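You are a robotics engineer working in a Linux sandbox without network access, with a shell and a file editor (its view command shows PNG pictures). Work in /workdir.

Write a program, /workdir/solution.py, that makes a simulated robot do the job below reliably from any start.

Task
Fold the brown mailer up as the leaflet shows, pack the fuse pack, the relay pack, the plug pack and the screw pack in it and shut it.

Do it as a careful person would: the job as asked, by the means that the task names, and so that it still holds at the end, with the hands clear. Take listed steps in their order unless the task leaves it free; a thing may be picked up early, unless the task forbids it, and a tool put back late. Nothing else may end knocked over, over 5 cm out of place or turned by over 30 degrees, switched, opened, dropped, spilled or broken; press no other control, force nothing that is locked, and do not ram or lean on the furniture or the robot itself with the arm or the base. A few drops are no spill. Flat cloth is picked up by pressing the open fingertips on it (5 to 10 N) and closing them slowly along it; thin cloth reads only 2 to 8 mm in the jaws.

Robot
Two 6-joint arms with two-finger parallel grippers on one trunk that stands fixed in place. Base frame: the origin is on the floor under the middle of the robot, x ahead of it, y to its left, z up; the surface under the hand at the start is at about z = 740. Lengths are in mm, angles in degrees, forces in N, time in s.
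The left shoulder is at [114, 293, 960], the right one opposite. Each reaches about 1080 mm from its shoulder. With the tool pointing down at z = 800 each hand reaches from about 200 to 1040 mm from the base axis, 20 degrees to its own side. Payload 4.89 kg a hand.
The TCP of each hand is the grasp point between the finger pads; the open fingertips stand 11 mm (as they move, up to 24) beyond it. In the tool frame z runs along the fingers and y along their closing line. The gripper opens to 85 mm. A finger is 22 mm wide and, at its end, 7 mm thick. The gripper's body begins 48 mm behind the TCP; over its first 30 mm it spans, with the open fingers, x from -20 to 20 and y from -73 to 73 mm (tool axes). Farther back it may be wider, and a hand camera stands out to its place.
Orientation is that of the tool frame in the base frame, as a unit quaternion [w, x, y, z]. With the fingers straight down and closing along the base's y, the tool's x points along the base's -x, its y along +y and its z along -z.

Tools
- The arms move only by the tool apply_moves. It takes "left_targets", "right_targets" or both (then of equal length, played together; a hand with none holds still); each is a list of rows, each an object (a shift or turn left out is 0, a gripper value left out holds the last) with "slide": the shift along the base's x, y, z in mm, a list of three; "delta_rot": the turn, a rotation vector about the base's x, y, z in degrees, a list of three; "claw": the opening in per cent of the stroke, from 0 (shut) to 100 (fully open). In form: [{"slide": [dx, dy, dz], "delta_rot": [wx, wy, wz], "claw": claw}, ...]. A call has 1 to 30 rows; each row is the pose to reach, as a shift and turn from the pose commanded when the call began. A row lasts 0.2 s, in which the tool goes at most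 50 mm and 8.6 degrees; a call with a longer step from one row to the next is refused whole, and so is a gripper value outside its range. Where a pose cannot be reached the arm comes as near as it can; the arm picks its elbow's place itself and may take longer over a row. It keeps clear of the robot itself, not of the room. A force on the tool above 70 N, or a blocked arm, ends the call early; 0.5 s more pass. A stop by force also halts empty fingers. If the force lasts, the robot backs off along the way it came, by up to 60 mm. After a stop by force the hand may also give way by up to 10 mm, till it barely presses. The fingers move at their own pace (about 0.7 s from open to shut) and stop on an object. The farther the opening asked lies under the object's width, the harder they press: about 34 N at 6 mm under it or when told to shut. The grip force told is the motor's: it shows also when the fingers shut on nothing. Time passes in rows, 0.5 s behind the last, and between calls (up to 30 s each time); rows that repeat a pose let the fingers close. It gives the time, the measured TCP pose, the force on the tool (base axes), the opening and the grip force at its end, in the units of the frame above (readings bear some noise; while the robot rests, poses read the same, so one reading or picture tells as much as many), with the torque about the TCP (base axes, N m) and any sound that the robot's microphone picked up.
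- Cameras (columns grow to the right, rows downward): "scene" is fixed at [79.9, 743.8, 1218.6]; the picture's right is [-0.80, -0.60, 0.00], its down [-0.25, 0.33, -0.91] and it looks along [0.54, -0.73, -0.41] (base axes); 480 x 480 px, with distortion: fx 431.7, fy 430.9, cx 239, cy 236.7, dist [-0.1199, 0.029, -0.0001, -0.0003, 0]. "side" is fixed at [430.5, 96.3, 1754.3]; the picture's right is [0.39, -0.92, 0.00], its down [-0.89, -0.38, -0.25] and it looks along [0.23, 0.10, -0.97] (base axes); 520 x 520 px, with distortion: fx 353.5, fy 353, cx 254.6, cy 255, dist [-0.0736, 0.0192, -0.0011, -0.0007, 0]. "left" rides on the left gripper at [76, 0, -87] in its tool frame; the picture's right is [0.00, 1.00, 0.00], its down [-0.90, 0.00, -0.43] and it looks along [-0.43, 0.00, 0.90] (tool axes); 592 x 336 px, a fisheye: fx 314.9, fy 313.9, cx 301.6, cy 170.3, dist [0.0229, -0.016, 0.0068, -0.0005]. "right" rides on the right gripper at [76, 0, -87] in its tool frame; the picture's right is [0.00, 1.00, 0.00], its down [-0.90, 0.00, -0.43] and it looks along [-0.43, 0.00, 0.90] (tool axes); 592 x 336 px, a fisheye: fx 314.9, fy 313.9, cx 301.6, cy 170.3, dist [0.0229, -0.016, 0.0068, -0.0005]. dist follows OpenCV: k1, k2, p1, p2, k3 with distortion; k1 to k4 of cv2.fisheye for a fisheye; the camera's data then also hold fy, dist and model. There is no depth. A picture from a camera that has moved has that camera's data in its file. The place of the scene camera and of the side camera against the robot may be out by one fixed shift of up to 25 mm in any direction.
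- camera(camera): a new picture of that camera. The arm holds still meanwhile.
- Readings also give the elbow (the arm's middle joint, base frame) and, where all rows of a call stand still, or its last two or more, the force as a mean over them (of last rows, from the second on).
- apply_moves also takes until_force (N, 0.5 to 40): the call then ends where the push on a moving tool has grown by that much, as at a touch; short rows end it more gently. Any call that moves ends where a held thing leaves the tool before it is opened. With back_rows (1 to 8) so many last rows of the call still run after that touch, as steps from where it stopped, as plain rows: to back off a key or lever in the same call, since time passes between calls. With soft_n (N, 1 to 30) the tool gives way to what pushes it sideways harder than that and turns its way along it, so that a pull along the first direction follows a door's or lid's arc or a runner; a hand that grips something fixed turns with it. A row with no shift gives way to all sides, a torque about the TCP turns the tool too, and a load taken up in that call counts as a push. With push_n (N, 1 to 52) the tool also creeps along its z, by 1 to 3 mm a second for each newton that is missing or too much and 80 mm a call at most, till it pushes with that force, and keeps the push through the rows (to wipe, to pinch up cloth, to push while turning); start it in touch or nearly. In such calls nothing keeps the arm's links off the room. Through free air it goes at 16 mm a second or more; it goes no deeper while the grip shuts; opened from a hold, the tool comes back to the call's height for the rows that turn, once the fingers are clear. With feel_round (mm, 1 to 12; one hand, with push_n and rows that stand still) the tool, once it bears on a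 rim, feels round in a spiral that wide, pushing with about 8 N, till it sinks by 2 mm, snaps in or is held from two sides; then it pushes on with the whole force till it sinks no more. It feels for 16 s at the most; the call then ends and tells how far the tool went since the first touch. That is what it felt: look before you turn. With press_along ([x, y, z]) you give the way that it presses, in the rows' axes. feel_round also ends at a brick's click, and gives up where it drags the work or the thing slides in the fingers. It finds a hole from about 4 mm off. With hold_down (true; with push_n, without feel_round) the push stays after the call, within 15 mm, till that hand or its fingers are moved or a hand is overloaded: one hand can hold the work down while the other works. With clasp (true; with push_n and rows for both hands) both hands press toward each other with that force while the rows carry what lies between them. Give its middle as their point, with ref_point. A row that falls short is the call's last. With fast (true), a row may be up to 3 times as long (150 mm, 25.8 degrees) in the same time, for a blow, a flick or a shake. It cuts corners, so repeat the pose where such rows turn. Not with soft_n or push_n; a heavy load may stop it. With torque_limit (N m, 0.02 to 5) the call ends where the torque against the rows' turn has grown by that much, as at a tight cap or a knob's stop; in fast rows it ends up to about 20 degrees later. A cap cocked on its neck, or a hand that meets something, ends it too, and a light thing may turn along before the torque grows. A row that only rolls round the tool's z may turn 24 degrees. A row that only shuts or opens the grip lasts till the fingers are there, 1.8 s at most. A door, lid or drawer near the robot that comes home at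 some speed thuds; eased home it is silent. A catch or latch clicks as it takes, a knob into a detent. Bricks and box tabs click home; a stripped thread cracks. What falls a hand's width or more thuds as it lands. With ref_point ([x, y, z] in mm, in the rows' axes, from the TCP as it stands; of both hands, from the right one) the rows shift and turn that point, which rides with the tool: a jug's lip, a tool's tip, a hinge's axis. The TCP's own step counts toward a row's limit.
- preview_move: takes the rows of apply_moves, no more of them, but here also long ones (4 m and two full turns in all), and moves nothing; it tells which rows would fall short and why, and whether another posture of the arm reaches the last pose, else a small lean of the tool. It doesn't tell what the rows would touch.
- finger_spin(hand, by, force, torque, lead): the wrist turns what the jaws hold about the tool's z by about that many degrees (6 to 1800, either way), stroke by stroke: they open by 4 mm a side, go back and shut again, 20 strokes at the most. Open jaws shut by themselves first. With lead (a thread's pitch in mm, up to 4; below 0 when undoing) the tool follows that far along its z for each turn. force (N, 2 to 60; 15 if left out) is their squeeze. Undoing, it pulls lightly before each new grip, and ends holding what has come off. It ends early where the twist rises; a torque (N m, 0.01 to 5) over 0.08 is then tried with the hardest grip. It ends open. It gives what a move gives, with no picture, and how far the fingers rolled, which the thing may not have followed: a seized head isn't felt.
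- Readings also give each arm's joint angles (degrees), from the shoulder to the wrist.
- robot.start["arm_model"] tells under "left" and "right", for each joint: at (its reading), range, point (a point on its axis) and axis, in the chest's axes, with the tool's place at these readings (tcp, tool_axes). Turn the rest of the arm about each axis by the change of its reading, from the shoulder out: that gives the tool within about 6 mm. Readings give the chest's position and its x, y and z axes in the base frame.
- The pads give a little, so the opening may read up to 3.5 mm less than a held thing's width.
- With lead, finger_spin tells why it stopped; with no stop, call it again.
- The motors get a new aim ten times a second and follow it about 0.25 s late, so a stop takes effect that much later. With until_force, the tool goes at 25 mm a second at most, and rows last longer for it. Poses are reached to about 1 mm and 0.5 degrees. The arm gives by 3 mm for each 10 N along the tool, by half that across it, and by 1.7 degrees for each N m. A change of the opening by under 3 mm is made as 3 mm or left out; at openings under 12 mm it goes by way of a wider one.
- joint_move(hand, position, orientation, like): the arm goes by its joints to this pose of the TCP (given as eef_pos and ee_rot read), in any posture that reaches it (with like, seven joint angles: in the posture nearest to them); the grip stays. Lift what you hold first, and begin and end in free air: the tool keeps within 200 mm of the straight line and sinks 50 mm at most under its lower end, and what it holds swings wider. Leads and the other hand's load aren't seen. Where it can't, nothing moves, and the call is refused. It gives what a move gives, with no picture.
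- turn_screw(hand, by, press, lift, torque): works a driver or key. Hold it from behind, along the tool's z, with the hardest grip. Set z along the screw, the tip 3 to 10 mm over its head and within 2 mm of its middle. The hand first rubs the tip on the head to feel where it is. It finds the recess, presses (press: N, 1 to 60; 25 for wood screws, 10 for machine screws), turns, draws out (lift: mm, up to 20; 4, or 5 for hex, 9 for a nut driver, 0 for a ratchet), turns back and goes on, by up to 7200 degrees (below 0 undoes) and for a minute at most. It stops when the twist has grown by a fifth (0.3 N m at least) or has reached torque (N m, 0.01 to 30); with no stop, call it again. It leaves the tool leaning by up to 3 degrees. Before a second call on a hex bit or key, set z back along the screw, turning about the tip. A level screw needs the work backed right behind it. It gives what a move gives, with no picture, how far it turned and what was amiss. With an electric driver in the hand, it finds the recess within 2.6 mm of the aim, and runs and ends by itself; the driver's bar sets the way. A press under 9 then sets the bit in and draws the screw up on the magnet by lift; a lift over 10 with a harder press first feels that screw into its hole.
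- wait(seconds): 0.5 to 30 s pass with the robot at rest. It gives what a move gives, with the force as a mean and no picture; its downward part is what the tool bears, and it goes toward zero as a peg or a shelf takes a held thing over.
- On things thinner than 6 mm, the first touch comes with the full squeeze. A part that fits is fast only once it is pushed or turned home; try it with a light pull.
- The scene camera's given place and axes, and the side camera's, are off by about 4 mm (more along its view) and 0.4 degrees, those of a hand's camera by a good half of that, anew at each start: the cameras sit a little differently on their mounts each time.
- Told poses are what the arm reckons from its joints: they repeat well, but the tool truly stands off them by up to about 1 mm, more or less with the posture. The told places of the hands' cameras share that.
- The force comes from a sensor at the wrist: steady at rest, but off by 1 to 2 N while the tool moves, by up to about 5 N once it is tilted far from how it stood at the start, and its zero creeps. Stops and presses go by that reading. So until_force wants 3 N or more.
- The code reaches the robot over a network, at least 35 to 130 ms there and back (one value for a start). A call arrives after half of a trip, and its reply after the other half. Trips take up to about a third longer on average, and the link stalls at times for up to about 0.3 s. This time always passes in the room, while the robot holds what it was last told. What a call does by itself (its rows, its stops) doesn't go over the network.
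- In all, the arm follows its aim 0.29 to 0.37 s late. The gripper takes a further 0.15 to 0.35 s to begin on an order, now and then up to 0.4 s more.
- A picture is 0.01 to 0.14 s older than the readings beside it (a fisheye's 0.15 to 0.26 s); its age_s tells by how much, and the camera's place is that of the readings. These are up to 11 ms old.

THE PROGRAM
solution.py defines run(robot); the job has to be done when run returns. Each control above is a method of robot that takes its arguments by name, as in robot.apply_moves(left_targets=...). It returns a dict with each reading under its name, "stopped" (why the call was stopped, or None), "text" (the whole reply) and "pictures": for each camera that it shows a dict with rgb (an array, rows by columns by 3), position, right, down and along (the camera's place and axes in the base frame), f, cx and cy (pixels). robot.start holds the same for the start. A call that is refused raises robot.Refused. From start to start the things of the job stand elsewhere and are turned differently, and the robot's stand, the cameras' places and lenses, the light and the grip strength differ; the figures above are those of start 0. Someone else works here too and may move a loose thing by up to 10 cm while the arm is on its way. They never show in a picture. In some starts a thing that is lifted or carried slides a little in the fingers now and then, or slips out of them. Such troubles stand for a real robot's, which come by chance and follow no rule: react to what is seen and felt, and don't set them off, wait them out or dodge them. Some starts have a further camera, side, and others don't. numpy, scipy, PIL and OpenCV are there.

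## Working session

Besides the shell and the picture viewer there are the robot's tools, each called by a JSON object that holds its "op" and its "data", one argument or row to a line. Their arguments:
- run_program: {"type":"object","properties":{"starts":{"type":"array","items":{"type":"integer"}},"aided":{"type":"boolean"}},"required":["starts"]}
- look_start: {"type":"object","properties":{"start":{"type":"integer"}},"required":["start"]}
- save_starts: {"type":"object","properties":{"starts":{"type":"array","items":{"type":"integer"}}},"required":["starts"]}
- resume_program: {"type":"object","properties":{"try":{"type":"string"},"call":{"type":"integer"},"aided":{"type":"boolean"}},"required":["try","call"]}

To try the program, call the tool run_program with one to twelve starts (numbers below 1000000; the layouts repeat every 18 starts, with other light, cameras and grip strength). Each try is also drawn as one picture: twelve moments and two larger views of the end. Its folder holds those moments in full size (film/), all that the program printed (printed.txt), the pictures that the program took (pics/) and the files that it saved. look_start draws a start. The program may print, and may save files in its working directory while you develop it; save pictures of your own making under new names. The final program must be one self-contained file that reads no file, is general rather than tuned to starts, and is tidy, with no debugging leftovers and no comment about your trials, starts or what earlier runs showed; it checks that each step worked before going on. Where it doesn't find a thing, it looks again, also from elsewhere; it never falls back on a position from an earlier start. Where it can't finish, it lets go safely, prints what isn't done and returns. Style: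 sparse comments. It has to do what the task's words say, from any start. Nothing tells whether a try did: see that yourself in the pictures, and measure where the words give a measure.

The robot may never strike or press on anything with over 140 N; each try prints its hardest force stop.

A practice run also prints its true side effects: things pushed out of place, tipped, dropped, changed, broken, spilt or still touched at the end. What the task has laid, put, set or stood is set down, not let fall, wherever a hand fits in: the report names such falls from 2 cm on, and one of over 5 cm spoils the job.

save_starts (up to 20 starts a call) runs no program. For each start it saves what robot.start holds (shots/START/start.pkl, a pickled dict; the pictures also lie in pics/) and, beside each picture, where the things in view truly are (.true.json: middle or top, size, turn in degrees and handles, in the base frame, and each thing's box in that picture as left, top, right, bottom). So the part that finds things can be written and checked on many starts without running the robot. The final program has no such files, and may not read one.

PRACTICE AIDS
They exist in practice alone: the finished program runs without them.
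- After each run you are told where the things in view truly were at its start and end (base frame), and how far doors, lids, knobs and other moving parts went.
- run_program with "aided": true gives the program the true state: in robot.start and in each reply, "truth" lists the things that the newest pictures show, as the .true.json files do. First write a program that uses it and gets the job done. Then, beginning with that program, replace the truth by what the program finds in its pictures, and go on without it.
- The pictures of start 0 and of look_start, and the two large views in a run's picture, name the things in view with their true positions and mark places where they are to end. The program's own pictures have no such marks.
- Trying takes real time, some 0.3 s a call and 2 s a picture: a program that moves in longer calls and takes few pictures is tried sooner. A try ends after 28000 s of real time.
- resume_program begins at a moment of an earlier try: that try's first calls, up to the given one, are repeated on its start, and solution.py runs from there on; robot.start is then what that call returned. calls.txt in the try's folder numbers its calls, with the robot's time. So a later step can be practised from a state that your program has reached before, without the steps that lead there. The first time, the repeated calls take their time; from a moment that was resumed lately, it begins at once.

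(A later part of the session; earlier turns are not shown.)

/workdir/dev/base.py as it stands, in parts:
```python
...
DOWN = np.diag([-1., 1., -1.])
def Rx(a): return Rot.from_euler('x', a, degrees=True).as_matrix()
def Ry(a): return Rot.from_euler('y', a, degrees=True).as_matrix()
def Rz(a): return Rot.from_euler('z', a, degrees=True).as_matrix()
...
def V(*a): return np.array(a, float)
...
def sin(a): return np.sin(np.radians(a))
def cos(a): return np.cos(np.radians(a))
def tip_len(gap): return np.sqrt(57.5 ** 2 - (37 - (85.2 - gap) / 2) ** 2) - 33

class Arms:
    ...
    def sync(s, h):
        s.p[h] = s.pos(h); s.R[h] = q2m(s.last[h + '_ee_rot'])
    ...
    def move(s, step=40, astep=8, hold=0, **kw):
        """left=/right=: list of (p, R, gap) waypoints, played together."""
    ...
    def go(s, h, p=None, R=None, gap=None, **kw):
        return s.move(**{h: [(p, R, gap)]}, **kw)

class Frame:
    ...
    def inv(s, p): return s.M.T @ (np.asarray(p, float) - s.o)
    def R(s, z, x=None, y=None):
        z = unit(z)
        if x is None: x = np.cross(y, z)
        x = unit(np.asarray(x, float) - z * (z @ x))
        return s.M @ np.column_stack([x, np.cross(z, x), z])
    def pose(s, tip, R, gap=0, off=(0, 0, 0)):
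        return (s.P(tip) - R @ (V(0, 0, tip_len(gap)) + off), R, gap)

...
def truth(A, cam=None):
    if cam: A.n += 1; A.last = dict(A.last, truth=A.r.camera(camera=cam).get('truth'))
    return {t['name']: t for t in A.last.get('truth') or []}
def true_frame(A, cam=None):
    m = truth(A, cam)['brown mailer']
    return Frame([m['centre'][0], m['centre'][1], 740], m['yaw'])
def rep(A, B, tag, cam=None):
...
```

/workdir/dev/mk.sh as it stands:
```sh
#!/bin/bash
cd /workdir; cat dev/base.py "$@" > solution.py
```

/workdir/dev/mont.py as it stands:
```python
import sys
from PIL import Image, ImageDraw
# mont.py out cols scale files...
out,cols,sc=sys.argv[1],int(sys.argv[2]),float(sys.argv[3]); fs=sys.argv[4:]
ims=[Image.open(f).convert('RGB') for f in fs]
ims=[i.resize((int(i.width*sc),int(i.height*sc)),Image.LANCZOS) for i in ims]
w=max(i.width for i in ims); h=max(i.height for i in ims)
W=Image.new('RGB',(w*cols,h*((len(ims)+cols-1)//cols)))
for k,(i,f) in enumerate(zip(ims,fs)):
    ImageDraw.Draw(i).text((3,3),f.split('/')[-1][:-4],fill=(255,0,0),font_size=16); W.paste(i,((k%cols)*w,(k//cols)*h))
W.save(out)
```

```bash
cd /workdir; cat > dev/e1.py <<'E'
def lift(A, B, U, RR, gap, off, tag, top=30):
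    A.move(right=[B.pose((U, -125, 40), RR, gap, off)], hold=2); A.sync('right')
    A.move(right=[B.pose((U, -119, 6), RR, gap, off)])
    A.move(right=[B.pose((U, -119, -6), RR, gap, off)], until_force=5, step=2)
    rep(A, B, tag)
    A.go('right', A.p['right'] + V(0, 0, .2) + B.M @ V(0, 4, 0), hold=2)
    rep(A, B, 'near')
    for i in range(4):
        A.go('right', A.p['right'] + B.M @ V(0, 1.2, 0), hold=3)
        rep(A, B, 'in')
    arc = lambda a: B.M @ V(0, 56.5 * (1 - cos(a)), 57 * sin(a))
    p0 = A.p['right']
    for a0 in range(0, top, 10):
        A.move(right=[(p0 + arc(a), RR, gap) for a in np.linspace(a0, a0 + 10, 6)[1:]], hold=3)
        rep(A, B, f'up{a0+10}')
    A.go('right', A.p['right'] + B.M @ V(0, -10, 15), step=5, hold=1)
    rep(A, B, 'rel')

def run(robot):
    A = Arms(robot); B = true_frame(A)
    A.move(left=[(V(600, 60, 900), Rx(-90) @ Rz(0) @ DOWN, 85)], right=[(V(530, -20, 880), Rz(90) @ DOWN, 0)])
    robot.camera(camera='left')
    RL = B.R([sin(35), 0, -cos(35)], x=[-1, 0, 0])
    RR = B.R([0, 0, -1], x=[0, -1, 0])
    U = 30
    A.move(left=[B.pose((-15, 10, 150), RL, 40)], right=[B.pose((U + 50, -128, 100), RR)])
    A.move(left=[B.pose((-15, 10, 14), RL, 40)])
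    A.move(left=[B.pose((-15, 10, 0), RL, 40)], until_force=5, step=3)
    A.go('left', push_n=35, hold_down=True, hold=4, press_along=[0, 0, -1])
    rep(A, B, 'held', 'side')
    lift(A, B, U, RR, 0, V(-11, 0, 0), 'narrow')
    rep(A, B, 'end', 'side')
E
dev/mk.sh dev/e1.py
```

```text
(no output)
```

{"op": "run_program", "data": {
  "starts": [3],
  "aided": true
}}

```text
start 3: the program ran to its end; ended at 34 s after 20 calls; force stops 0; side effects: sk box is still touched; picture: runs/007_start3/film.png
truly, at the start (base frame, mm): brown mailer middle [625.0, -15.0, 741.0], turned -94.0 degrees; fuse pack middle [843.0, 255.0, 748.0], turned -179.0 degrees; brown mailer inside top [629.0, -15.0, 743.0], turned -94.0 degrees; relay pack middle [616.0, 426.0, 748.0], turned -138.0 degrees; plug pack middle [555.0, -277.0, 748.0], turned 125.0 degrees; screw pack middle [650.0, -330.0, 748.0], turned -116.0 degrees; brown mailer right inner wall middle [613.0, -203.0, 741.0], turned to 0.0 degrees (shut 90.0, open 0.0); brown mailer right wall top middle [615.0, -170.0, 741.0], turned to 0.0 degrees (shut 90.0, open 0.0); brown mailer right back ear middle [700.0, -133.0, 741.0], turned to 0.0 degrees (shut 90.0, open 0.0); brown mailer right outer wall middle [617.0, -138.0, 741.0], turned to -0.0 degrees (shut 90.0, open 0.0); brown mailer left inner wall middle [637.0, 173.0, 741.0], turned to 0.0 degrees (shut 90.0, open 0.0); brown mailer right lid wing middle [784.0, -129.0, 741.0], turned to 0.0 degrees (shut 90.0, open 0.0); brown mailer left wall top middle [635.0, 141.0, 741.0], turned to 0.0 degrees (shut 90.0, open 0.0); brown mailer right front ear middle [536.0, -123.0, 741.0], turned to -0.0 degrees (shut 90.0, open 0.0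); brown mailer left outer wall middle [633.0, 108.0, 741.0], turned to -0.0 degrees (shut 90.0, open 0.0); brown mailer left front ear middle [550.0, 104.0, 741.0], turned to -0.0 degrees (shut 90.0, open 0.0)
truly, at the end (base frame, mm): brown mailer middle [626.0, -15.0, 741.0], turned -94.0 degrees; fuse pack middle [843.0, 255.0, 748.0], turned -179.0 degrees; brown mailer inside top [630.0, -15.0, 743.0], turned -94.0 degrees; relay pack middle [616.0, 426.0, 748.0], turned -138.0 degrees; plug pack middle [555.0, -277.0, 748.0], turned 125.0 degrees; screw pack middle [650.0, -330.0, 748.0], turned -116.0 degrees; brown mailer back wall middle [709.0, -20.0, 741.0], turned to 0.0 degrees (shut 90.0, open 0.0); brown mailer front wall middle [543.0, -10.0, 742.0], turned to 0.2 degrees (shut 90.0, open 0.0); brown mailer left outer wall middle [633.0, 108.0, 741.0], turned to 0.0 degrees (shut 90.0, open 0.0); brown mailer left back ear middle [715.0, 93.0, 742.0], turned to 0.0 degrees (shut 90.0, open 0.0); brown mailer right front ear middle [537.0, -123.0, 742.0], turned to 0.0 degrees (shut 90.0, open 0.0); brown mailer left front ear middle [551.0, 104.0, 742.0], turned to 0.0 degrees (shut 90.0, open 0.0); brown mailer left wall top middle [635.0, 141.0, 742.0], turned to -0.0 degrees (shut 90.0, open 0.0); brown mailer right outer wall middle [618.0, -138.0, 741.0], turned to 0.0 degrees (shut 90.0, open 0.0); brown mailer left inner wall middle [637.0, 173.0, 742.0], turned to -0.0 degrees (shut 90.0, open 0.0); brown mailer lid middle [791.0, -25.0, 742.0], turned to -0.0 degrees (shut 90.0, open 0.0)
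truly, parts that move: brown mailer right inner wall turns from 90 (shut) to 0 (open) degrees: 0 at the start, 0 to 0 on the way, 0 at the end; brown mailer right wall top turns from 90 (shut) to 0 (open) degrees: 0 at the start, 0 to 0 on the way, 0 at the end; brown mailer right back ear turns from 90 (shut) to 0 (open) degrees: 0 at the start, 0 to 0 on the way, 0 at the end; brown mailer right outer wall turns from 90 (shut) to 0 (open) degrees: -0 at the start, -0 to -0 on the way, 0 at the end; brown mailer left inner wall turns from 90 (shut) to 0 (open) degrees: 0 at the start, 0 to 0 on the way, -0 at the end; brown mailer right lid wing turns from 90 (shut) to 0 (open) degrees: 0 at the start, 0 to 0 on the way, 0 at the end; brown mailer left wall top turns from 90 (shut) to 0 (open) degrees: 0 at the start, 0 to 0 on the way, -0 at the end; brown mailer right front ear turns from 90 (shut) to 0 (open) degrees: -0 at the start, -0 to -0 on the way, 0 at the end
```

```bash
cd /workdir; dev/L; d=$(ls -d runs/* | tail -1); python3 dev/mont.py dev/a.png 1 2 $(ls $d/pics/*left.png | tail -1)
```

```text
/workdir/runs/007_start3
[6 12s] held  | box [0. 0. 1.] 0 t0 | l [-18.7  11.7   8.3] F[ 0.9 -7.6 33.4] g41 | r [  79.7 -128.8  100.9] F[-0.4 -0.1 -0.2] g0
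[9 17s] narrow  | box [0. 0. 1.] 0 t0 | l [-18.7  11.9   8.4] F[ 1.  -7.9 35.8] g41 | r [  30.5 -129.3   -0.7] F[ 0.8 -0.8  2.1] g0 stopped in row 6 (right hand): touch; 
[10 19s] near  | box [0. 0. 1.] 0 t0 | l [-18.7  12.    8.4] F[ 1.  -7.9 35.9] g41 | r [  30.1 -125.5   -0.7] F[-0.2 -0.5  0.6] g0
[11 20s] in  | box [0. 0. 1.] 0 t0 | l [-18.7  12.    8.4] F[ 1.1 -7.5 36. ] g41 | r [  30.4 -124.4   -0.6] F[0.3 0.  0.7] g0
[12 22s] in  | box [0. 0. 1.] 0 t0 | l [-18.7  12.    8.4] F[ 0.8 -7.7 35.7] g41 | r [  30.4 -123.6   -0.2] F[ 0.3 -1.1 -0.5] g0
[13 24s] in  | box [0. 0. 1.] 0 t0 | l [-18.7  12.    8.4] F[ 1.  -7.6 35.6] g41 | r [  30.4 -123.5   -0.2] F[-0.3 -4.7  2. ] g0
[14 25s] in  | box [0. 0. 1.] 0 t0 | l [-18.7  12.    8.4] F[ 1.2 -7.2 35.2] g41 | r [  30.5 -123.4   -0.2] F[ 0.9 -7.4  2.1] g0
[15 28s] up10 F=7 | box [-0.1  1.   1. ] 0 t0 | l [-18.7  12.2   8.4] F[ 1.1 -6.7 35.4] g41 | r [  30.4 -122.     8.4] F[ 0.  -5.9 -1.1] g0
[16 30s] up20  | box [-0.1  1.   1. ] 0 t0 | l [-18.7  12.2   8.3] F[ 1.4 -7.  35.6] g41 | r [  30.5 -117.4   19. ] F[ 0.  -0.3  0. ] g0
[17 32s] up30  | box [-0.1  1.   1. ] 0 t0 | l [-18.7  12.2   8.3] F[ 1.3 -7.  35.4] g41 | r [  30.  -113.4   28.1] F[-0.1 -0.5 -0.2] g0
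[18 34s] rel  | box [-0.1  1.   1. ] 0 t0 | l [-19.   12.4   8.6] F[ 1.4 -7.  35.5] g41 | r [  30.6 -123.4   43.2] F[-0.3 -0.2 -0.3] g0
[19 34s] end  | box [-0.1  1.   1. ] 0 t0 | l [-19.   12.4   8.6] F[ 1.4 -7.  35.5] g41 | r [  30.6 -123.4   43.2] F[-0.3 -0.2 -0.3] g0
```

View /workdir/dev/a.png

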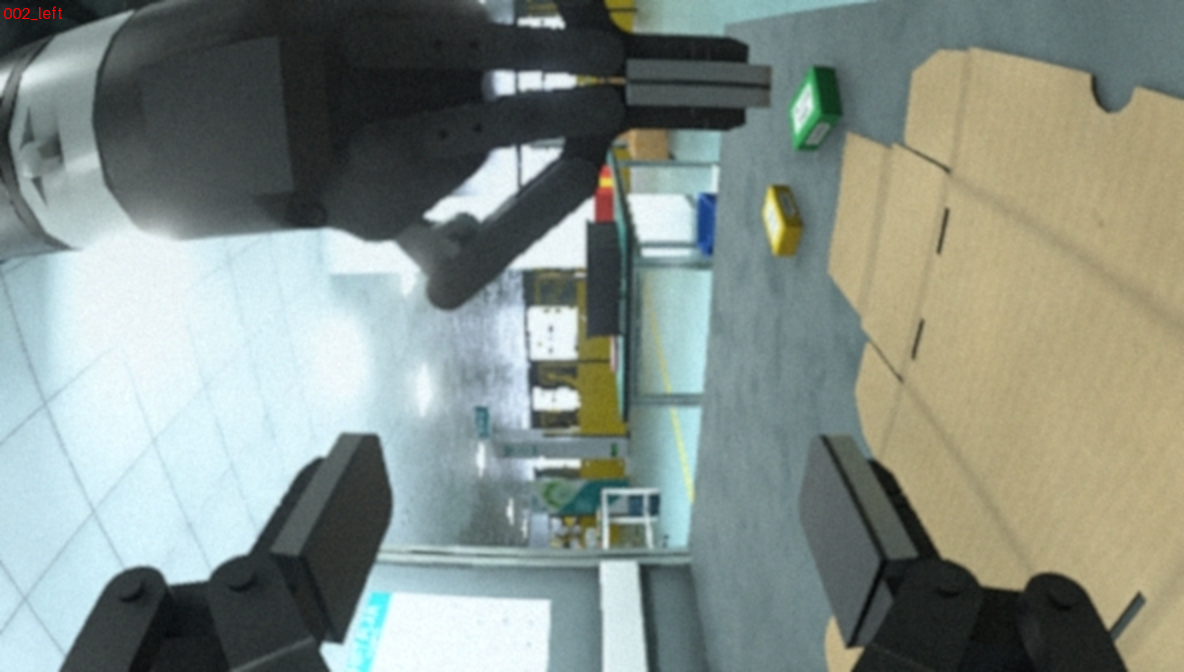

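```bash
cd /workdir; cat > dev/e1.py <<'E'
def lift(A, B, U, RR, gap, off, tag, top, pre):
    A.move(right=[B.pose((U, -125, 40), RR, gap, off)], hold=2); A.sync('right')
    A.move(right=[B.pose((U, -119, 6), RR, gap, off)])
    A.move(right=[B.pose((U, -119, -6), RR, gap, off)], until_force=5, step=2)
    A.go('right', A.p['right'] + B.M @ V(0, 6 + pre, 0), hold=2, step=2)
    rep(A, B, tag)
    arc = lambda a: B.M @ V(0, (59 - pre) * (1 - cos(a)), (59 - pre) * sin(a))
    p0 = A.p['right']
    A.move(right=[(p0 + arc(a), RR, gap) for a in np.arange(2, top + 1, 2)], hold=1)
    rep(A, B, f'up{top}')
    A.go('right', A.p['right'] + B.M @ V(0, -15 * cos(top), 15 * sin(top)), step=3, hold=1)
    rep(A, B, 'rel')
    return truth(A)['brown mailer front wall']['now']

def run(robot):
    A = Arms(robot); B = true_frame(A)
    RL = B.R([sin(35), 0, -cos(35)], x=[-1, 0, 0])
    RR = B.R([0, 0, -1], x=[0, -1, 0])
    U = 30
    A.move(left=[B.pose((-15, 10, 150), RL, 40)], right=[B.pose((U + 50, -128, 100), RR)])
    A.move(left=[B.pose((-15, 10, 14), RL, 40)])
    A.move(left=[B.pose((-15, 10, 0), RL, 40)], until_force=5, step=3)
    A.go('left', push_n=45, hold_down=True, hold=4, press_along=[0, 0, -1])
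    rep(A, B, 'held', 'side')
    for top, pre in ((16, 6), (24, 6), (40, 6)):
        if lift(A, B, U, RR, 0, V(-11, 0, 0), 'narrow', top, pre) > 3: break
    rep(A, B, 'end', 'side')
E
dev/mk.sh dev/e1.py
```

```text
(no output)
```

{"op": "run_program", "data": {
  "starts": [3],
  "aided": true
}}

```text
start 3: the program ran to its end; ended at 46 s after 24 calls; force stops 1, the hardest at 70 N; side effects: sk box is still touched; picture: runs/008_start3/film.png
truly, at the start (base frame, mm): brown mailer middle [625.0, -15.0, 741.0], turned -94.0 degrees; fuse pack middle [843.0, 255.0, 748.0], turned -179.0 degrees; brown mailer inside top [629.0, -15.0, 743.0], turned -94.0 degrees; relay pack middle [616.0, 426.0, 748.0], turned -138.0 degrees; plug pack middle [555.0, -277.0, 748.0], turned 125.0 degrees; screw pack middle [650.0, -330.0, 748.0], turned -116.0 degrees; brown mailer right inner wall middle [613.0, -203.0, 741.0], turned to 0.0 degrees (shut 90.0, open 0.0); brown mailer right wall top middle [615.0, -170.0, 741.0], turned to 0.0 degrees (shut 90.0, open 0.0); brown mailer right back ear middle [700.0, -133.0, 741.0], turned to 0.0 degrees (shut 90.0, open 0.0); brown mailer right outer wall middle [617.0, -138.0, 741.0], turned to -0.0 degrees (shut 90.0, open 0.0); brown mailer left inner wall middle [637.0, 173.0, 741.0], turned to 0.0 degrees (shut 90.0, open 0.0); brown mailer right lid wing middle [784.0, -129.0, 741.0], turned to 0.0 degrees (shut 90.0, open 0.0); brown mailer left wall top middle [635.0, 141.0, 741.0], turned to 0.0 degrees (shut 90.0, open 0.0); brown mailer right front ear middle [536.0, -123.0, 741.0], turned to -0.0 degrees (shut 90.0, open 0.0); brown mailer left outer wall middle [633.0, 108.0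, 741.0], turned to -0.0 degrees (shut 90.0, open 0.0); brown mailer left front ear middle [550.0, 104.0, 741.0], turned to -0.0 degrees (shut 90.0, open 0.0)
truly, at the end (base frame, mm): brown mailer middle [631.0, -15.0, 741.0], turned -93.0 degrees; fuse pack middle [843.0, 255.0, 748.0], turned -179.0 degrees; brown mailer inside top [635.0, -15.0, 743.0], turned -93.0 degrees; relay pack middle [616.0, 426.0, 748.0], turned -138.0 degrees; plug pack middle [555.0, -277.0, 748.0], turned 125.0 degrees; screw pack middle [650.0, -330.0, 748.0], turned -116.0 degrees; brown mailer front wall middle [547.0, -11.0, 742.0], turned to 0.0 degrees (shut 90.0, open 0.0); brown mailer back wall middle [714.0, -19.0, 742.0], turned to 0.0 degrees (shut 90.0, open 0.0); brown mailer left outer wall middle [636.0, 108.0, 742.0], turned to 0.2 degrees (shut 90.0, open 0.0); brown mailer right front ear middle [543.0, -125.0, 742.0], turned to 0.3 degrees (shut 90.0, open 0.0); brown mailer left back ear middle [718.0, 95.0, 742.0], turned to 0.1 degrees (shut 90.0, open 0.0); brown mailer left front ear middle [554.0, 102.0, 742.0], turned to 0.0 degrees (shut 90.0, open 0.0); brown mailer left wall top middle [638.0, 141.0, 742.0], turned to -0.0 degrees (shut 90.0, open 0.0); brown mailer right outer wall middle [625.0, -138.0, 742.0], turned to 0.3 degrees (shut 90.0, open 0.0); brown mailer left inner wall middle [639.0, 173.0, 742.0], turned to -0.0 degrees (shut 90.0, open 0.0); brown mailer right back ear middle [707.0, -132.0, 742.0], turned to 0.3 degrees (shut 90.0, open 0.0)
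truly, parts that move: brown mailer right inner wall turns from 90 (shut) to 0 (open) degrees: 0 at the start, 0 to 0 on the way, 0 at the end; brown mailer right wall top turns from 90 (shut) to 0 (open) degrees: 0 at the start, 0 to 0 on the way, 0 at the end; brown mailer right back ear turns from 90 (shut) to 0 (open) degrees: 0 at the start, 0 to 0.3 on the way, 0.3 at the end; brown mailer right outer wall turns from 90 (shut) to 0 (open) degrees: -0 at the start, -0 to 0.5 on the way, 0.3 at the end; brown mailer left inner wall turns from 90 (shut) to 0 (open) degrees: 0 at the start, 0 to 0 on the way, -0 at the end; brown mailer right lid wing turns from 90 (shut) to 0 (open) degrees: 0 at the start, 0 to 0 on the way, 0 at the end; brown mailer left wall top turns from 90 (shut) to 0 (open) degrees: 0 at the start, 0 to 0 on the way, -0 at the end; brown mailer right front ear turns from 90 (shut) to 0 (open) degrees: -0 at the start, -0 to 0.3 on the way, 0.3 at the end
```

```bash
cd /workdir; dev/L
```

```text
/workdir/runs/008_start3
[5 9s] held  | box [0. 0. 1.] 0 t0 | l [-14.8  11.    8.1] F[ 2.6 -7.6 43.6] g42 | r [  80.2 -129.1  100.8] F[ 0.7 -0.2  0.5] g0
[9 17s] narrow  | box [-0.1  1.   1. ] 1 t0 | l [-15.   11.9   8. ] F[ 3.  -5.5 45. ] g42 | r [  30.6 -122.7   -0.4] F[  0.3 -14.5   4.5] g0
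[10 18s] up16  | box [-1.2  2.9  1. ] 1 t0 | l [-16.1  13.1   8.9] F[-1.2 -2.5  5.1] g40 | r [  30.5 -121.2   -0.4] F[-0.4  1.1  1.9] g0 stops so far: 1, the hardest at 70 N stopped in row 3 (left hand): the force on the tool passed its limit at 70 N (the readings are from after the stop); the commanded pose is now the measured one
[11 20s] rel  | box [-0.3  5.   1. ] 1 t0 | l [-15.6  12.7   8.9] F[ 0.4 -1.7  3.9] g40 | r [  30.5 -137.1    3.3] F[ 0.4 -0.2  0. ] g0 stops so far: 1, the hardest at 70 N
[15 27s] narrow  | box [-0.3  5.   1. ] 1 t0 | l [-15.7  12.8   9.1] F[ 0.8 -0.   0.1] g40 | r [  30.1 -118.3   -0.2] F[-0.3 -1.1 -0.1] g0 stops so far: 1, the hardest at 70 N
[16 30s] up24  | box [-0.3  5.   1. ] 1 t0 | l [-15.6  12.8   9.1] F[ 1.  -0.2  0. ] g40 | r [  30.3 -113.8   21. ] F[ 0.1 -0.6  0. ] g0 stops so far: 1, the hardest at 70 N
[17 32s] rel  | box [-0.3  5.   1. ] 1 t0 | l [-15.6  12.8   9.1] F[ 0.9 -0.4  0.1] g40 | r [  30.3 -126.9   27.5] F[-0.3 -0.   0. ] g0 stops so far: 1, the hardest at 70 N
[21 39s] narrow  | box [-0.3  5.   1. ] 1 t0 | l [-15.6  12.8   9.1] F[ 1.1 -0.3  0. ] g40 | r [  30.1 -118.    -0.3] F[-0.2 -1.3 -0.2] g0 stops so far: 1, the hardest at 70 N
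[22 44s] up40  | box [-0.4  6.   1. ] 1 t0 | l [-15.6  12.7   9.1] F[ 1.  -0.4 -0.1] g40 | r [  30.2 -105.1   33. ] F[-0.2 -0.5  0.3] g0 stops so far: 1, the hardest at 70 N
[23 46s] rel  | box [-0.4  6.   1. ] 1 t0 | l [-15.6  12.7   9.1] F[ 1.2 -0.9 -0.1] g40 | r [  30.6 -116.7   42.8] F[-0.5 -0.1  0.2] g0 stops so far: 1, the hardest at 70 N
[24 46s] end  | box [-0.4  6.   1. ] 1 t0 | l [-15.6  12.7   9.1] F[ 1.2 -0.9 -0.1] g40 | r [  30.6 -116.7   42.8] F[-0.5 -0.1  0.2] g0 stops so far: 1, the hardest at 70 N
```

```bash
cd /workdir; cat > dev/e1.py <<'E'
def run(robot):
    A = Arms(robot); B = true_frame(A)
    RL = B.R([sin(35), 0, -cos(35)], x=[-1, 0, 0])
    R0 = np.array([[0, -1, 0], [-1, 0, 0], [0, 0, -1.]])
    RR = lambda yaw, roll, pitch=0: B.M @ Rz(yaw) @ Ry(roll) @ Rx(pitch) @ R0
    G = 40; a = V(-11, 26, 0); b = V(-11, -26, 0)
    A.move(left=[B.pose((-15, 10, 150), RL, 40)], right=[B.pose((15, -125, 100), RR(-5, 0), G, a)])
    A.move(left=[B.pose((-15, 10, 14), RL, 40)], right=[B.pose((15, -119, 6), RR(-5, 0), G, a)])
    A.move(left=[B.pose((-15, 10, 0), RL, 40)], until_force=5, step=3)
    A.go('left', push_n=28, hold_down=True, hold=4, press_along=[0, 0, -1])
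    rep(A, B, 'held', 'side')
    A.move(right=[B.pose((15, -119, -6), RR(-5, 0), G, a)], until_force=5, step=2)
    z0 = B.inv(A.p['right'])[2] - tip_len(G)
    rep(A, B, f'table {z0:.1f}')
    e = lambda t, pre: V(0, -54 - (59 - pre) * cos(t), z0 + (59 - pre) * sin(t))
    A.move(right=[B.pose(e(0, 2.5) + V(15, 0, 0), RR(-5, 0), G, a)], step=2, hold=1)
    rep(A, B, 'pre')
    A.move(right=[B.pose(e(6, 2.5) + V(15, 0, 0), RR(-5, 6.5), G, a)], step=2, astep=2, hold=1)
    rep(A, B, 'roll')
    A.move(right=[B.pose(e(6, 2.5) + V(15, 0, 0), RR(0, 6.5), G, a), B.pose(e(6, 2.5) + V(67, 0, 0), RR(4, 6.5), G, b - V(0, 0, 6))], step=2, astep=2, hold=1)
    rep(A, B, 'yaw')
    def up(t0, t1):
        A.move(right=[B.pose(e(t, 2.5) + V(67, 0, 0), RR(4, 6.5), G, b - V(0, 0, 6)) for t in np.arange(t0, t1 + 1, 3)], hold=2)
        rep(A, B, f'up{t1}')
    for t in (12, 18, 24, 30, 36, 45): up(t - 3, t)
    A.go('right', A.p['right'] + B.M @ V(0, -20, 0), step=3, hold=1)
    rep(A, B, 'back')
    A.go('right', A.p['right'] + B.M @ V(0, -15, 0), step=3, hold=1)
    rep(A, B, 'end', 'side')
E
dev/mk.sh dev/e1.py
```

```text
(no output)
```

{"op": "run_program", "data": {
  "starts": [3],
  "aided": true
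}}

```text
start 3: the program ran to its end; ended at 32 s after 18 calls; force stops 0; side effects: sk box is still touched; picture: runs/009_start3/film.png
truly, at the start (base frame, mm): brown mailer middle [625.0, -15.0, 741.0], turned -94.0 degrees; fuse pack middle [843.0, 255.0, 748.0], turned -179.0 degrees; brown mailer inside top [629.0, -15.0, 743.0], turned -94.0 degrees; relay pack middle [616.0, 426.0, 748.0], turned -138.0 degrees; plug pack middle [555.0, -277.0, 748.0], turned 125.0 degrees; screw pack middle [650.0, -330.0, 748.0], turned -116.0 degrees; brown mailer right inner wall middle [613.0, -203.0, 741.0], turned to 0.0 degrees (shut 90.0, open 0.0); brown mailer right wall top middle [615.0, -170.0, 741.0], turned to 0.0 degrees (shut 90.0, open 0.0); brown mailer right back ear middle [700.0, -133.0, 741.0], turned to 0.0 degrees (shut 90.0, open 0.0); brown mailer right outer wall middle [617.0, -138.0, 741.0], turned to -0.0 degrees (shut 90.0, open 0.0); brown mailer left inner wall middle [637.0, 173.0, 741.0], turned to 0.0 degrees (shut 90.0, open 0.0); brown mailer right lid wing middle [784.0, -129.0, 741.0], turned to 0.0 degrees (shut 90.0, open 0.0); brown mailer left wall top middle [635.0, 141.0, 741.0], turned to 0.0 degrees (shut 90.0, open 0.0); brown mailer right front ear middle [536.0, -123.0, 741.0], turned to -0.0 degrees (shut 90.0, open 0.0); brown mailer left outer wall middle [633.0, 108.0, 741.0], turned to -0.0 degrees (shut 90.0, open 0.0); brown mailer left front ear middle [550.0, 104.0, 741.0], turned to -0.0 degrees (shut 90.0, open 0.0)
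truly, at the end (base frame, mm): brown mailer middle [629.0, -15.0, 741.0], turned -93.0 degrees; fuse pack middle [843.0, 255.0, 748.0], turned -179.0 degrees; brown mailer inside top [633.0, -15.0, 743.0], turned -93.0 degrees; relay pack middle [616.0, 426.0, 748.0], turned -138.0 degrees; plug pack middle [555.0, -277.0, 748.0], turned 125.0 degrees; screw pack middle [650.0, -330.0, 748.0], turned -116.0 degrees; brown mailer back wall middle [712.0, -18.0, 742.0], turned to 0.0 degrees (shut 90.0, open 0.0); brown mailer front wall middle [547.0, -11.0, 750.0], turned to 17.1 degrees (shut 90.0, open 0.0); brown mailer left outer wall middle [634.0, 108.0, 742.0], turned to 0.2 degrees (shut 90.0, open 0.0); brown mailer right front ear middle [543.0, -125.0, 750.0], turned to 0.0 degrees (shut 90.0, open 0.0); brown mailer left back ear middle [716.0, 95.0, 742.0], turned to 0.0 degrees (shut 90.0, open 0.0); brown mailer left front ear middle [553.0, 102.0, 750.0], turned to 0.0 degrees (shut 90.0, open 0.0); brown mailer left wall top middle [635.0, 141.0, 742.0], turned to -0.0 degrees (shut 90.0, open 0.0); brown mailer right outer wall middle [623.0, -138.0, 742.0], turned to 0.4 degrees (shut 90.0, open 0.0); brown mailer right back ear middle [706.0, -132.0, 742.0], turned to 0.0 degrees (shut 90.0, open 0.0); brown mailer lid middle [794.0, -22.0, 742.0], turned to -0.0 degrees (shut 90.0, open 0.0)
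truly, parts that move: brown mailer right inner wall turns from 90 (shut) to 0 (open) degrees: 0 at the start, 0 to 0 on the way, 0 at the end; brown mailer right wall top turns from 90 (shut) to 0 (open) degrees: 0 at the start, 0 to 0 on the way, 0 at the end; brown mailer right back ear turns from 90 (shut) to 0 (open) degrees: 0 at the start, 0 to 0 on the way, 0 at the end; brown mailer right outer wall turns from 90 (shut) to 0 (open) degrees: -0 at the start, -0 to 0.4 on the way, 0.4 at the end; brown mailer left inner wall turns from 90 (shut) to 0 (open) degrees: 0 at the start, 0 to 0 on the way, 0 at the end; brown mailer right lid wing turns from 90 (shut) to 0 (open) degrees: 0 at the start, 0 to 0 on the way, 0 at the end; brown mailer left wall top turns from 90 (shut) to 0 (open) degrees: 0 at the start, 0 to 0 on the way, -0 at the end; brown mailer right front ear turns from 90 (shut) to 0 (open) degrees: -0 at the start, -0 to -0 on the way, 0 at the end
```

```bash
cd /workdir; dev/L
```

```text
/workdir/runs/009_start3
[5 9s] held  | box [0. 0. 1.] 0 t0 | l [-14.8  10.5   8.3] F[ 3.3 -5.1 28.8] g41 | r [  39.9 -132.9    6.6] F[ 0.  -0.5  0.7] g40
[6 11s] table -0.3  | box [0. 0. 1.] 0 t0 | l [-14.8  10.5   8.3] F[ 2.7 -4.9 29. ] g41 | r [  39.8 -134.1   -0.3] F[-0.5 -0.2  0.1] g40 stopped in row 6 (right hand): touch; 
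[7 13s] pre  | box [0. 0. 1.] 0 t0 | l [-14.8  10.5   8.2] F[ 3.2 -4.6 28.9] g41 | r [  40.3 -125.3   -0.4] F[ 0.3 -6.9  1.8] g40
[8 15s] roll F=5 | box [0. 0. 1.] 0 t0 | l [-14.8  10.8   8.2] F[ 3.2 -3.8 28.2] g41 | r [  39.9 -124.5    2.1] F[ 0.  -7.8  1.6] g40
[9 17s] yaw F=5 | box [-0.1  1.   1. ] 1 t0 | l [-14.8  10.8   8.2] F[ 3.1 -3.8 28.4] g41 | r [  41.9 -124.     2.3] F[-1.  -5.7  0.5] g40
[10 18s] up12 F=9 | box [-0.1  1.   1. ] 1 t0 | l [-14.9  10.9   8.2] F[ 3.2 -3.8 28.5] g41 | r [  42.  -123.1    6.1] F[-0.2 -5.2 -2.1] g40
[11 20s] up18 F=14 | box [-0.1  1.   1. ] 1 t0 | l [-14.9  11.7   8.1] F[ 3.  -2.7 28.6] g41 | r [  42.2 -121.9   11.6] F[ 1.3 -6.9 -2.9] g40
[12 22s] up24 F=20 | box [-0.1  1.   1. ] 1 t0 | l [-14.9  11.8   8.1] F[ 3.3 -2.5 28.4] g41 | r [  42.  -119.8   17.5] F[ 1.2 -6.3 -2.6] g40
[13 23s] up30 F=26 | box [-0.1  1.   1. ] 1 t0 | l [-14.9  11.9   8.1] F[ 3.  -1.9 28.2] g40 | r [  42.1 -117.6   22.5] F[ 1.1 -7.7 -1.7] g40
[14 25s] up36 F=31 | box [-0.1  1.   1. ] 1 t0 | l [-15.   12.    8.2] F[ 2.8 -1.9 28.1] g40 | r [  42.2 -114.6   28.2] F[ 1.9 -7.1 -0.7] g40
[15 27s] up45 F=39 | box [-0.2  3.   1. ] 1 t0 | l [-14.9  11.9   7.5] F[ 2.1 -3.9 27.5] g44 | r [  42.2 -107.7   36.3] F[ 1.2 -5.8  0.4] g40
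[16 30s] back F=17 | box [-0.3  4.   1. ] 1 t0 | l [-15.2  11.7   7.6] F[ 2.3 -2.4 28.3] g41 | r [  41.3 -125.9   36.5] F[-0.2  0.2  0. ] g40
[18 31s] end F=17 | box [-0.3  4.   1. ] 1 t0 | l [-15.2  11.7   7.6] F[ 2.2 -2.8 28.3] g41 | r [  41.4 -141.4   36.1] F[-0.5 -0.3  0.6] g40
```

```bash
cd /workdir; cat > dev/e1.py <<'E'
def run(robot):
    A = Arms(robot); B = true_frame(A, 'side')
    R0 = np.array([[0, -1, 0], [-1, 0, 0], [0, 0, -1.]])
    RR = lambda yaw, roll, pitch=0: B.M @ Rz(yaw) @ Ry(roll) @ Rx(pitch) @ R0
    G = 0; a = V(-11, 0, 0); U = 50
    def tip(t):
        if t <= 90: return V(U, -54 - 58 * cos(t) - 1.3 * sin(t), 1.3 + 58 * sin(t) - 11)
        return V(U, -54 - 48 * cos(t) - 1.3 * sin(t), 1.3 + 48 * sin(t) - 1.3 * cos(t))
    A.move(right=[B.pose(tip(17) + V(0, -8, 30), RR(0, 0), G, a), B.pose(tip(17) + V(0, -8, 0), RR(0, 0), G, a)])
    t0 = 17
    for t1 in (60, 90, 105, 120):
        A.move(right=[B.pose(tip(t) + V(0, 2 * (t < 50), 0), RR(0, 0), G, a) for t in np.arange(t0, t1 + .1, (t1 - t0) / 12)], hold=3)
        rep(A, B, f'up{t1}')
        t0 = t1 - 35
        A.move(right=[B.pose(tip(t), RR(0, 0), G, a) for t in np.arange(t1, t0 - .1, -5)], hold=3)
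        rep(A, B, f'rel')
    for i in range(3):
        A.last = robot.wait(seconds=20); rep(A, B, 'wait')
    for i in range(2):
        A.move(right=[B.pose(tip(t), RR(0, 0), G, a) for t in np.arange(t0, t1 + .1, 5)], hold=3)
        rep(A, B, f'up{t1}')
        A.last = robot.wait(seconds=20); rep(A, B, 'wait')
        A.move(right=[B.pose(tip(t), RR(0, 0), G, a) for t in np.arange(t1, t0 - .1, -5)], hold=3)
        rep(A, B, f'rel')
    rep(A, B, 'end', 'side')
E
dev/mk.sh dev/e1.py
```

```text
(no output)
```

{"op": "resume_program", "data": {
  "try": "009_start3",
  "call": 18,
  "aided": true
}}

```text
start 3: the program ran to its end; ended at 177 s after 20 calls; force stops 0; side effects: sk box is still touched; sk box front is still touched; picture: runs/010_start3/film.png
truly, at the start (base frame, mm): brown mailer middle [625.0, -15.0, 741.0], turned -94.0 degrees; fuse pack middle [843.0, 255.0, 748.0], turned -179.0 degrees; brown mailer inside top [629.0, -15.0, 743.0], turned -94.0 degrees; relay pack middle [616.0, 426.0, 748.0], turned -138.0 degrees; plug pack middle [555.0, -277.0, 748.0], turned 125.0 degrees; screw pack middle [650.0, -330.0, 748.0], turned -116.0 degrees; brown mailer right inner wall middle [613.0, -203.0, 741.0], turned to 0.0 degrees (shut 90.0, open 0.0); brown mailer right wall top middle [615.0, -170.0, 741.0], turned to 0.0 degrees (shut 90.0, open 0.0); brown mailer right back ear middle [700.0, -133.0, 741.0], turned to 0.0 degrees (shut 90.0, open 0.0); brown mailer right outer wall middle [617.0, -138.0, 741.0], turned to -0.0 degrees (shut 90.0, open 0.0); brown mailer left inner wall middle [637.0, 173.0, 741.0], turned to 0.0 degrees (shut 90.0, open 0.0); brown mailer right lid wing middle [784.0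, -129.0, 741.0], turned to 0.0 degrees (shut 90.0, open 0.0); brown mailer left wall top middle [635.0, 141.0, 741.0], turned to 0.0 degrees (shut 90.0, open 0.0); brown mailer right front ear middle [536.0, -123.0, 741.0], turned to -0.0 degrees (shut 90.0, open 0.0); brown mailer left outer wall middle [633.0, 108.0, 741.0], turned to -0.0 degrees (shut 90.0, open 0.0); brown mailer left front ear middle [550.0, 104.0, 741.0], turned to -0.0 degrees (shut 90.0, open 0.0)
truly, at the end (base frame, mm): brown mailer middle [638.0, -13.0, 741.0], turned -85.0 degrees; fuse pack middle [843.0, 255.0, 748.0], turned -179.0 degrees; brown mailer inside top [642.0, -12.0, 743.0], turned -85.0 degrees; relay pack middle [616.0, 426.0, 748.0], turned -138.0 degrees; plug pack middle [555.0, -277.0, 748.0], turned 125.0 degrees; screw pack middle [650.0, -330.0, 748.0], turned -116.0 degrees; brown mailer front wall middle [574.0, -19.0, 769.0], turned to 70.4 degrees (shut 90.0, open 0.0); brown mailer back wall middle [721.0, -5.0, 742.0], turned to 0.0 degrees (shut 90.0, open 0.0); brown mailer right front ear middle [585.0, -132.0, 768.0], turned to 0.0 degrees (shut 90.0, open 0.0); brown mailer left outer wall middle [627.0, 110.0, 742.0], turned to 0.5 degrees (shut 90.0, open 0.0); brown mailer left front ear middle [565.0, 95.0, 768.0], turned to 0.0 degrees (shut 90.0, open 0.0); brown mailer left back ear middle [710.0, 108.0, 742.0], turned to 0.1 degrees (shut 90.0, open 0.0); brown mailer left wall top middle [624.0, 142.0, 742.0], turned to -0.1 degrees (shut 90.0, open 0.0); brown mailer right outer wall middle [649.0, -135.0, 742.0], turned to 0.1 degrees (shut 90.0, open 0.0); brown mailer right wall top middle [652.0, -168.0, 742.0], turned to -0.1 degrees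 (shut 90.0, open 0.0); brown mailer right back ear middle [730.0, -119.0, 742.0], turned to 0.1 degrees (shut 90.0, open 0.0)
truly, parts that move: brown mailer right inner wall turns from 90 (shut) to 0 (open) degrees: 0 at the start, 0 to 0 on the way, 0 at the end; brown mailer right wall top turns from 90 (shut) to 0 (open) degrees: 0 at the start, -0.1 to 0 on the way, -0.1 at the end; brown mailer right back ear turns from 90 (shut) to 0 (open) degrees: 0 at the start, 0 to 0.1 on the way, 0.1 at the end; brown mailer right outer wall turns from 90 (shut) to 0 (open) degrees: -0 at the start, -0 to 0.4 on the way, 0.1 at the end; brown mailer left inner wall turns from 90 (shut) to 0 (open) degrees: 0 at the start, 0 to 0 on the way, 0 at the end; brown mailer right lid wing turns from 90 (shut) to 0 (open) degrees: 0 at the start, 0 to 0 on the way, 0 at the end; brown mailer left wall top turns from 90 (shut) to 0 (open) degrees: 0 at the start, -0.1 to 0 on the way, -0.1 at the end; brown mailer right front ear turns from 90 (shut) to 0 (open) degrees: -0 at the start, -0 to -0 on the way, 0 at the end
```

```bash
cd /workdir; dev/L
```

```text
/workdir/runs/010_start3
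[3 38s] up60 F=58 | box [0. 0. 1.] 1 t0 | l [-14.7   8.3   7.8] F[ 2.2 -2.2 27.7] g41 | r [ 50.2 -96.5  41.3] F[ 0.2 -6.6  3. ] g0
[4 40s] rel F=26 | box [0. 0. 1.] 1 t0 | l [-14.7   8.3   7.8] F[ 2.  -2.2 27.9] g41 | r [  50.2 -117.8   15.1] F[ 0.2 -1.4  0.7] g0
[5 44s] up90 F=89 | box [0. 0. 1.] 1 t0 | l [-14.6   8.3   7.8] F[ 2.  -2.3 27.9] g41 | r [ 50.2 -66.6  49.4] F[-0.3 -3.5 -0.3] g0
[6 48s] rel F=56 | box [0. 0. 1.] 1 t0 | l [-14.7   8.4   7.8] F[ 1.7 -2.  27.9] g41 | r [ 50.3 -99.2  38.1] F[ 0.  -0.6  0.5] g0
[7 52s] up105 F=94 | box [-1.2  2.9  1. ] 3 t0 | l [-15.6  10.7   7.8] F[ 1.9  7.1 26.3] g41 | r [ 50.5 -57.1  49.3] F[  2.2 -13.1   4. ] g0
[8 54s] rel F=65 | box [-1.2  2.9  1. ] 3 t0 | l [-15.4   9.5   7.6] F[ 1.4  0.5 26.8] g41 | r [ 50.1 -86.   45.4] F[-0.3 -0.4  0. ] g0
[9 58s] up120 F=97 | box [-2.4  7.9  1. ] 6 t0 | l [-16.8  12.9   7.5] F[ 0.4 14.4 27.5] g40 | r [ 50.1 -46.9  48.5] F[  3.5 -18.3  13.6] g0
[10 61s] rel F=72 | box [-2.4  7.9  1. ] 6 t0 | l [-16.4  11.4   7.3] F[-1.1  2.8 29. ] g42 | r [ 50.3 -70.8  48.3] F[ 1.1 -1.6  0.2] g0
[10 82s] wait F=73 | box [-2.4  7.9  1. ] 6 t0 | l [-16.3  11.1   7.3] F[-1.2  2.  28.9] g42 | r [ 50.3 -70.8  48.3] F[ 0.5 -1.6 -0.3] g0
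[10 103s] wait F=73 | box [-2.4  7.9  1. ] 6 t0 | l [-16.2  10.9   7.3] F[-0.8  1.8 29.2] g42 | r [ 50.3 -70.8  48.3] F[ 0.9 -1.7 -0.3] g0
[10 123s] wait F=73 | box [-2.4  7.9  1. ] 6 t0 | l [-16.2  10.8   7.4] F[-0.9  1.7 29. ] g42 | r [ 50.3 -70.8  48.4] F[ 0.8 -1.7 -0.4] g0
[11 126s] up120 F=96 | box [-2.4  7.9  1. ] 7 t0 | l [-16.5  12.3   7.4] F[ 0.3 11.1 27.8] g41 | r [ 49.9 -46.9  48.2] F[  1.3 -18.2  13.4] g0
[11 147s] wait F=97 | box [-2.5  8.9  1. ] 8 t0 | l [-16.6  12.5   7.4] F[ 0.7 11.4 27.9] g41 | r [ 50.6 -46.1  45.8] F[  1.8 -14.3   7.8] g0
[12 150s] rel F=71 | box [-2.5  8.9  1. ] 8 t0 | l [-16.6  11.5   7.4] F[-0.3  4.3 28.9] g42 | r [ 50.1 -71.1  48.2] F[ 0.2 -0.9 -0.5] g0
[13 153s] up120 F=96 | box [-2.5  8.9  1. ] 8 t0 | l [-16.9  12.1   7.4] F[-0.6  9.6 28.6] g41 | r [ 50.1 -46.5  46. ] F[  0.8 -15.1   7.8] g0
[13 174s] wait F=96 | box [-2.5  8.9  1. ] 8 t0 | l [-16.8  12.2   7.4] F[ 0.2 10.4 28.2] g41 | r [ 50.7 -45.5  45.6] F[  1.5 -13.1   6.6] g0
[14 176s] rel F=70 | box [-2.5  8.9  1. ] 8 t0 | l [-16.5  11.5   7.4] F[-0.1  3.9 28.4] g42 | r [ 49.8 -70.9  47.9] F[-0.1 -1.1  0. ] g0
[15 176s] end F=70 | box [-2.5  8.9  1. ] 8 t0 | l [-16.5  11.5   7.4] F[-0.1  3.9 28.4] g42 | r [ 49.8 -70.9  47.9] F[-0.1 -1.1  0. ] g0
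```

```bash
cd /workdir; python3 - <<'E'
s=open('dev/e1.py').read()
s=s.replace("    G = 0; a = V(-11, 0, 0); U = 50\n","""    G = 0; a = V(-11, 0, 0); U = 20
    A.go('left', A.p['left'] + V(0, 0, 30), hold=2); A.sync('left')
    RL = B.R([sin(35), -.3, -cos(35)], y=[1, 0, 0])
    A.move(left=[B.pose((10, 35, 40), RL, 0), B.pose((10, 35, 14), RL, 0)])
    A.move(left=[B.pose((10, 35, 0), RL, 0)], until_force=5, step=3)
    A.go('left', push_n=25, hold_down=True, hold=4, press_along=[0, 0, -1])
    rep(A, B, 'held')
""").replace("(60, 90, 105, 120)","(90, 105, 120, 135)").replace("t0 = t1 - 35","t0 = t1 - 50").replace("range(3)","range(1)").replace("range(2)","range(1)")
open('dev/e1.py','w').write(s)
E
dev/mk.sh dev/e1.py
```

```text
(no output)
```

{"op": "resume_program", "data": {
  "try": "009_start3",
  "call": 18,
  "aided": true
}}

```text
start 3: the program ran to its end; ended at 120 s after 19 calls; force stops 0; side effects: sk box is still touched; sk box front is still touched; picture: runs/011_start3/film.png
truly, at the start (base frame, mm): brown mailer middle [625.0, -15.0, 741.0], turned -94.0 degrees; fuse pack middle [843.0, 255.0, 748.0], turned -179.0 degrees; brown mailer inside top [629.0, -15.0, 743.0], turned -94.0 degrees; relay pack middle [616.0, 426.0, 748.0], turned -138.0 degrees; plug pack middle [555.0, -277.0, 748.0], turned 125.0 degrees; screw pack middle [650.0, -330.0, 748.0], turned -116.0 degrees; brown mailer right inner wall middle [613.0, -203.0, 741.0], turned to 0.0 degrees (shut 90.0, open 0.0); brown mailer right wall top middle [615.0, -170.0, 741.0], turned to 0.0 degrees (shut 90.0, open 0.0); brown mailer right back ear middle [700.0, -133.0, 741.0], turned to 0.0 degrees (shut 90.0, open 0.0); brown mailer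 right outer wall middle [617.0, -138.0, 741.0], turned to -0.0 degrees (shut 90.0, open 0.0); brown mailer left inner wall middle [637.0, 173.0, 741.0], turned to 0.0 degrees (shut 90.0, open 0.0); brown mailer right lid wing middle [784.0, -129.0, 741.0], turned to 0.0 degrees (shut 90.0, open 0.0); brown mailer left wall top middle [635.0, 141.0, 741.0], turned to 0.0 degrees (shut 90.0, open 0.0); brown mailer right front ear middle [536.0, -123.0, 741.0], turned to -0.0 degrees (shut 90.0, open 0.0); brown mailer left outer wall middle [633.0, 108.0, 741.0], turned to -0.0 degrees (shut 90.0, open 0.0); brown mailer left front ear middle [550.0, 104.0, 741.0], turned to -0.0 degrees (shut 90.0, open 0.0)
truly, at the end (base frame, mm): brown mailer middle [631.0, -15.0, 741.0], turned -92.0 degrees; fuse pack middle [843.0, 255.0, 748.0], turned -179.0 degrees; brown mailer inside top [635.0, -15.0, 743.0], turned -92.0 degrees; relay pack middle [616.0, 426.0, 748.0], turned -138.0 degrees; plug pack middle [555.0, -277.0, 748.0], turned 125.0 degrees; screw pack middle [650.0, -330.0, 748.0], turned -116.0 degrees; brown mailer back wall middle [715.0, -19.0, 742.0], turned to 0.2 degrees (shut 90.0, open 0.0); brown mailer front wall middle [574.0, -12.0, 771.0], turned to 83.0 degrees (shut 90.0, open 0.0); brown mailer right front ear middle [569.0, -126.0, 769.0], turned to -0.1 degrees (shut 90.0, open 0.0); brown mailer left back ear middle [718.0, 95.0, 742.0], turned to 0.0 degrees (shut 90.0, open 0.0); brown mailer right back ear middle [708.0, -132.0, 742.0], turned to 0.0 degrees (shut 90.0, open 0.0); brown mailer lid middle [797.0, -22.0, 742.0], turned to -0.1 degrees (shut 90.0, open 0.0); brown mailer left outer wall middle [637.0, 108.0, 742.0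], turned to 0.1 degrees (shut 90.0, open 0.0); brown mailer right outer wall middle [626.0, -138.0, 742.0], turned to 0.2 degrees (shut 90.0, open 0.0); brown mailer left front ear middle [579.0, 101.0, 769.0], turned to 0.0 degrees (shut 90.0, open 0.0); brown mailer left wall top middle [638.0, 141.0, 742.0], turned to -0.0 degrees (shut 90.0, open 0.0)
truly, parts that move: brown mailer right inner wall turns from 90 (shut) to 0 (open) degrees: 0 at the start, 0 to 0 on the way, 0 at the end; brown mailer right wall top turns from 90 (shut) to 0 (open) degrees: 0 at the start, 0 to 0 on the way, -0 at the end; brown mailer right back ear turns from 90 (shut) to 0 (open) degrees: 0 at the start, 0 to 0 on the way, 0 at the end; brown mailer right outer wall turns from 90 (shut) to 0 (open) degrees: -0 at the start, -0 to 0.4 on the way, 0.2 at the end; brown mailer left inner wall turns from 90 (shut) to 0 (open) degrees: 0 at the start, 0 to 0 on the way, 0 at the end; brown mailer right lid wing turns from 90 (shut) to 0 (open) degrees: 0 at the start, 0 to 0 on the way, 0 at the end; brown mailer left wall top turns from 90 (shut) to 0 (open) degrees: 0 at the start, 0 to 0 on the way, -0 at the end; brown mailer right front ear turns from 90 (shut) to 0 (open) degrees: -0 at the start, -0.1 to -0 on the way, -0.1 at the end
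```

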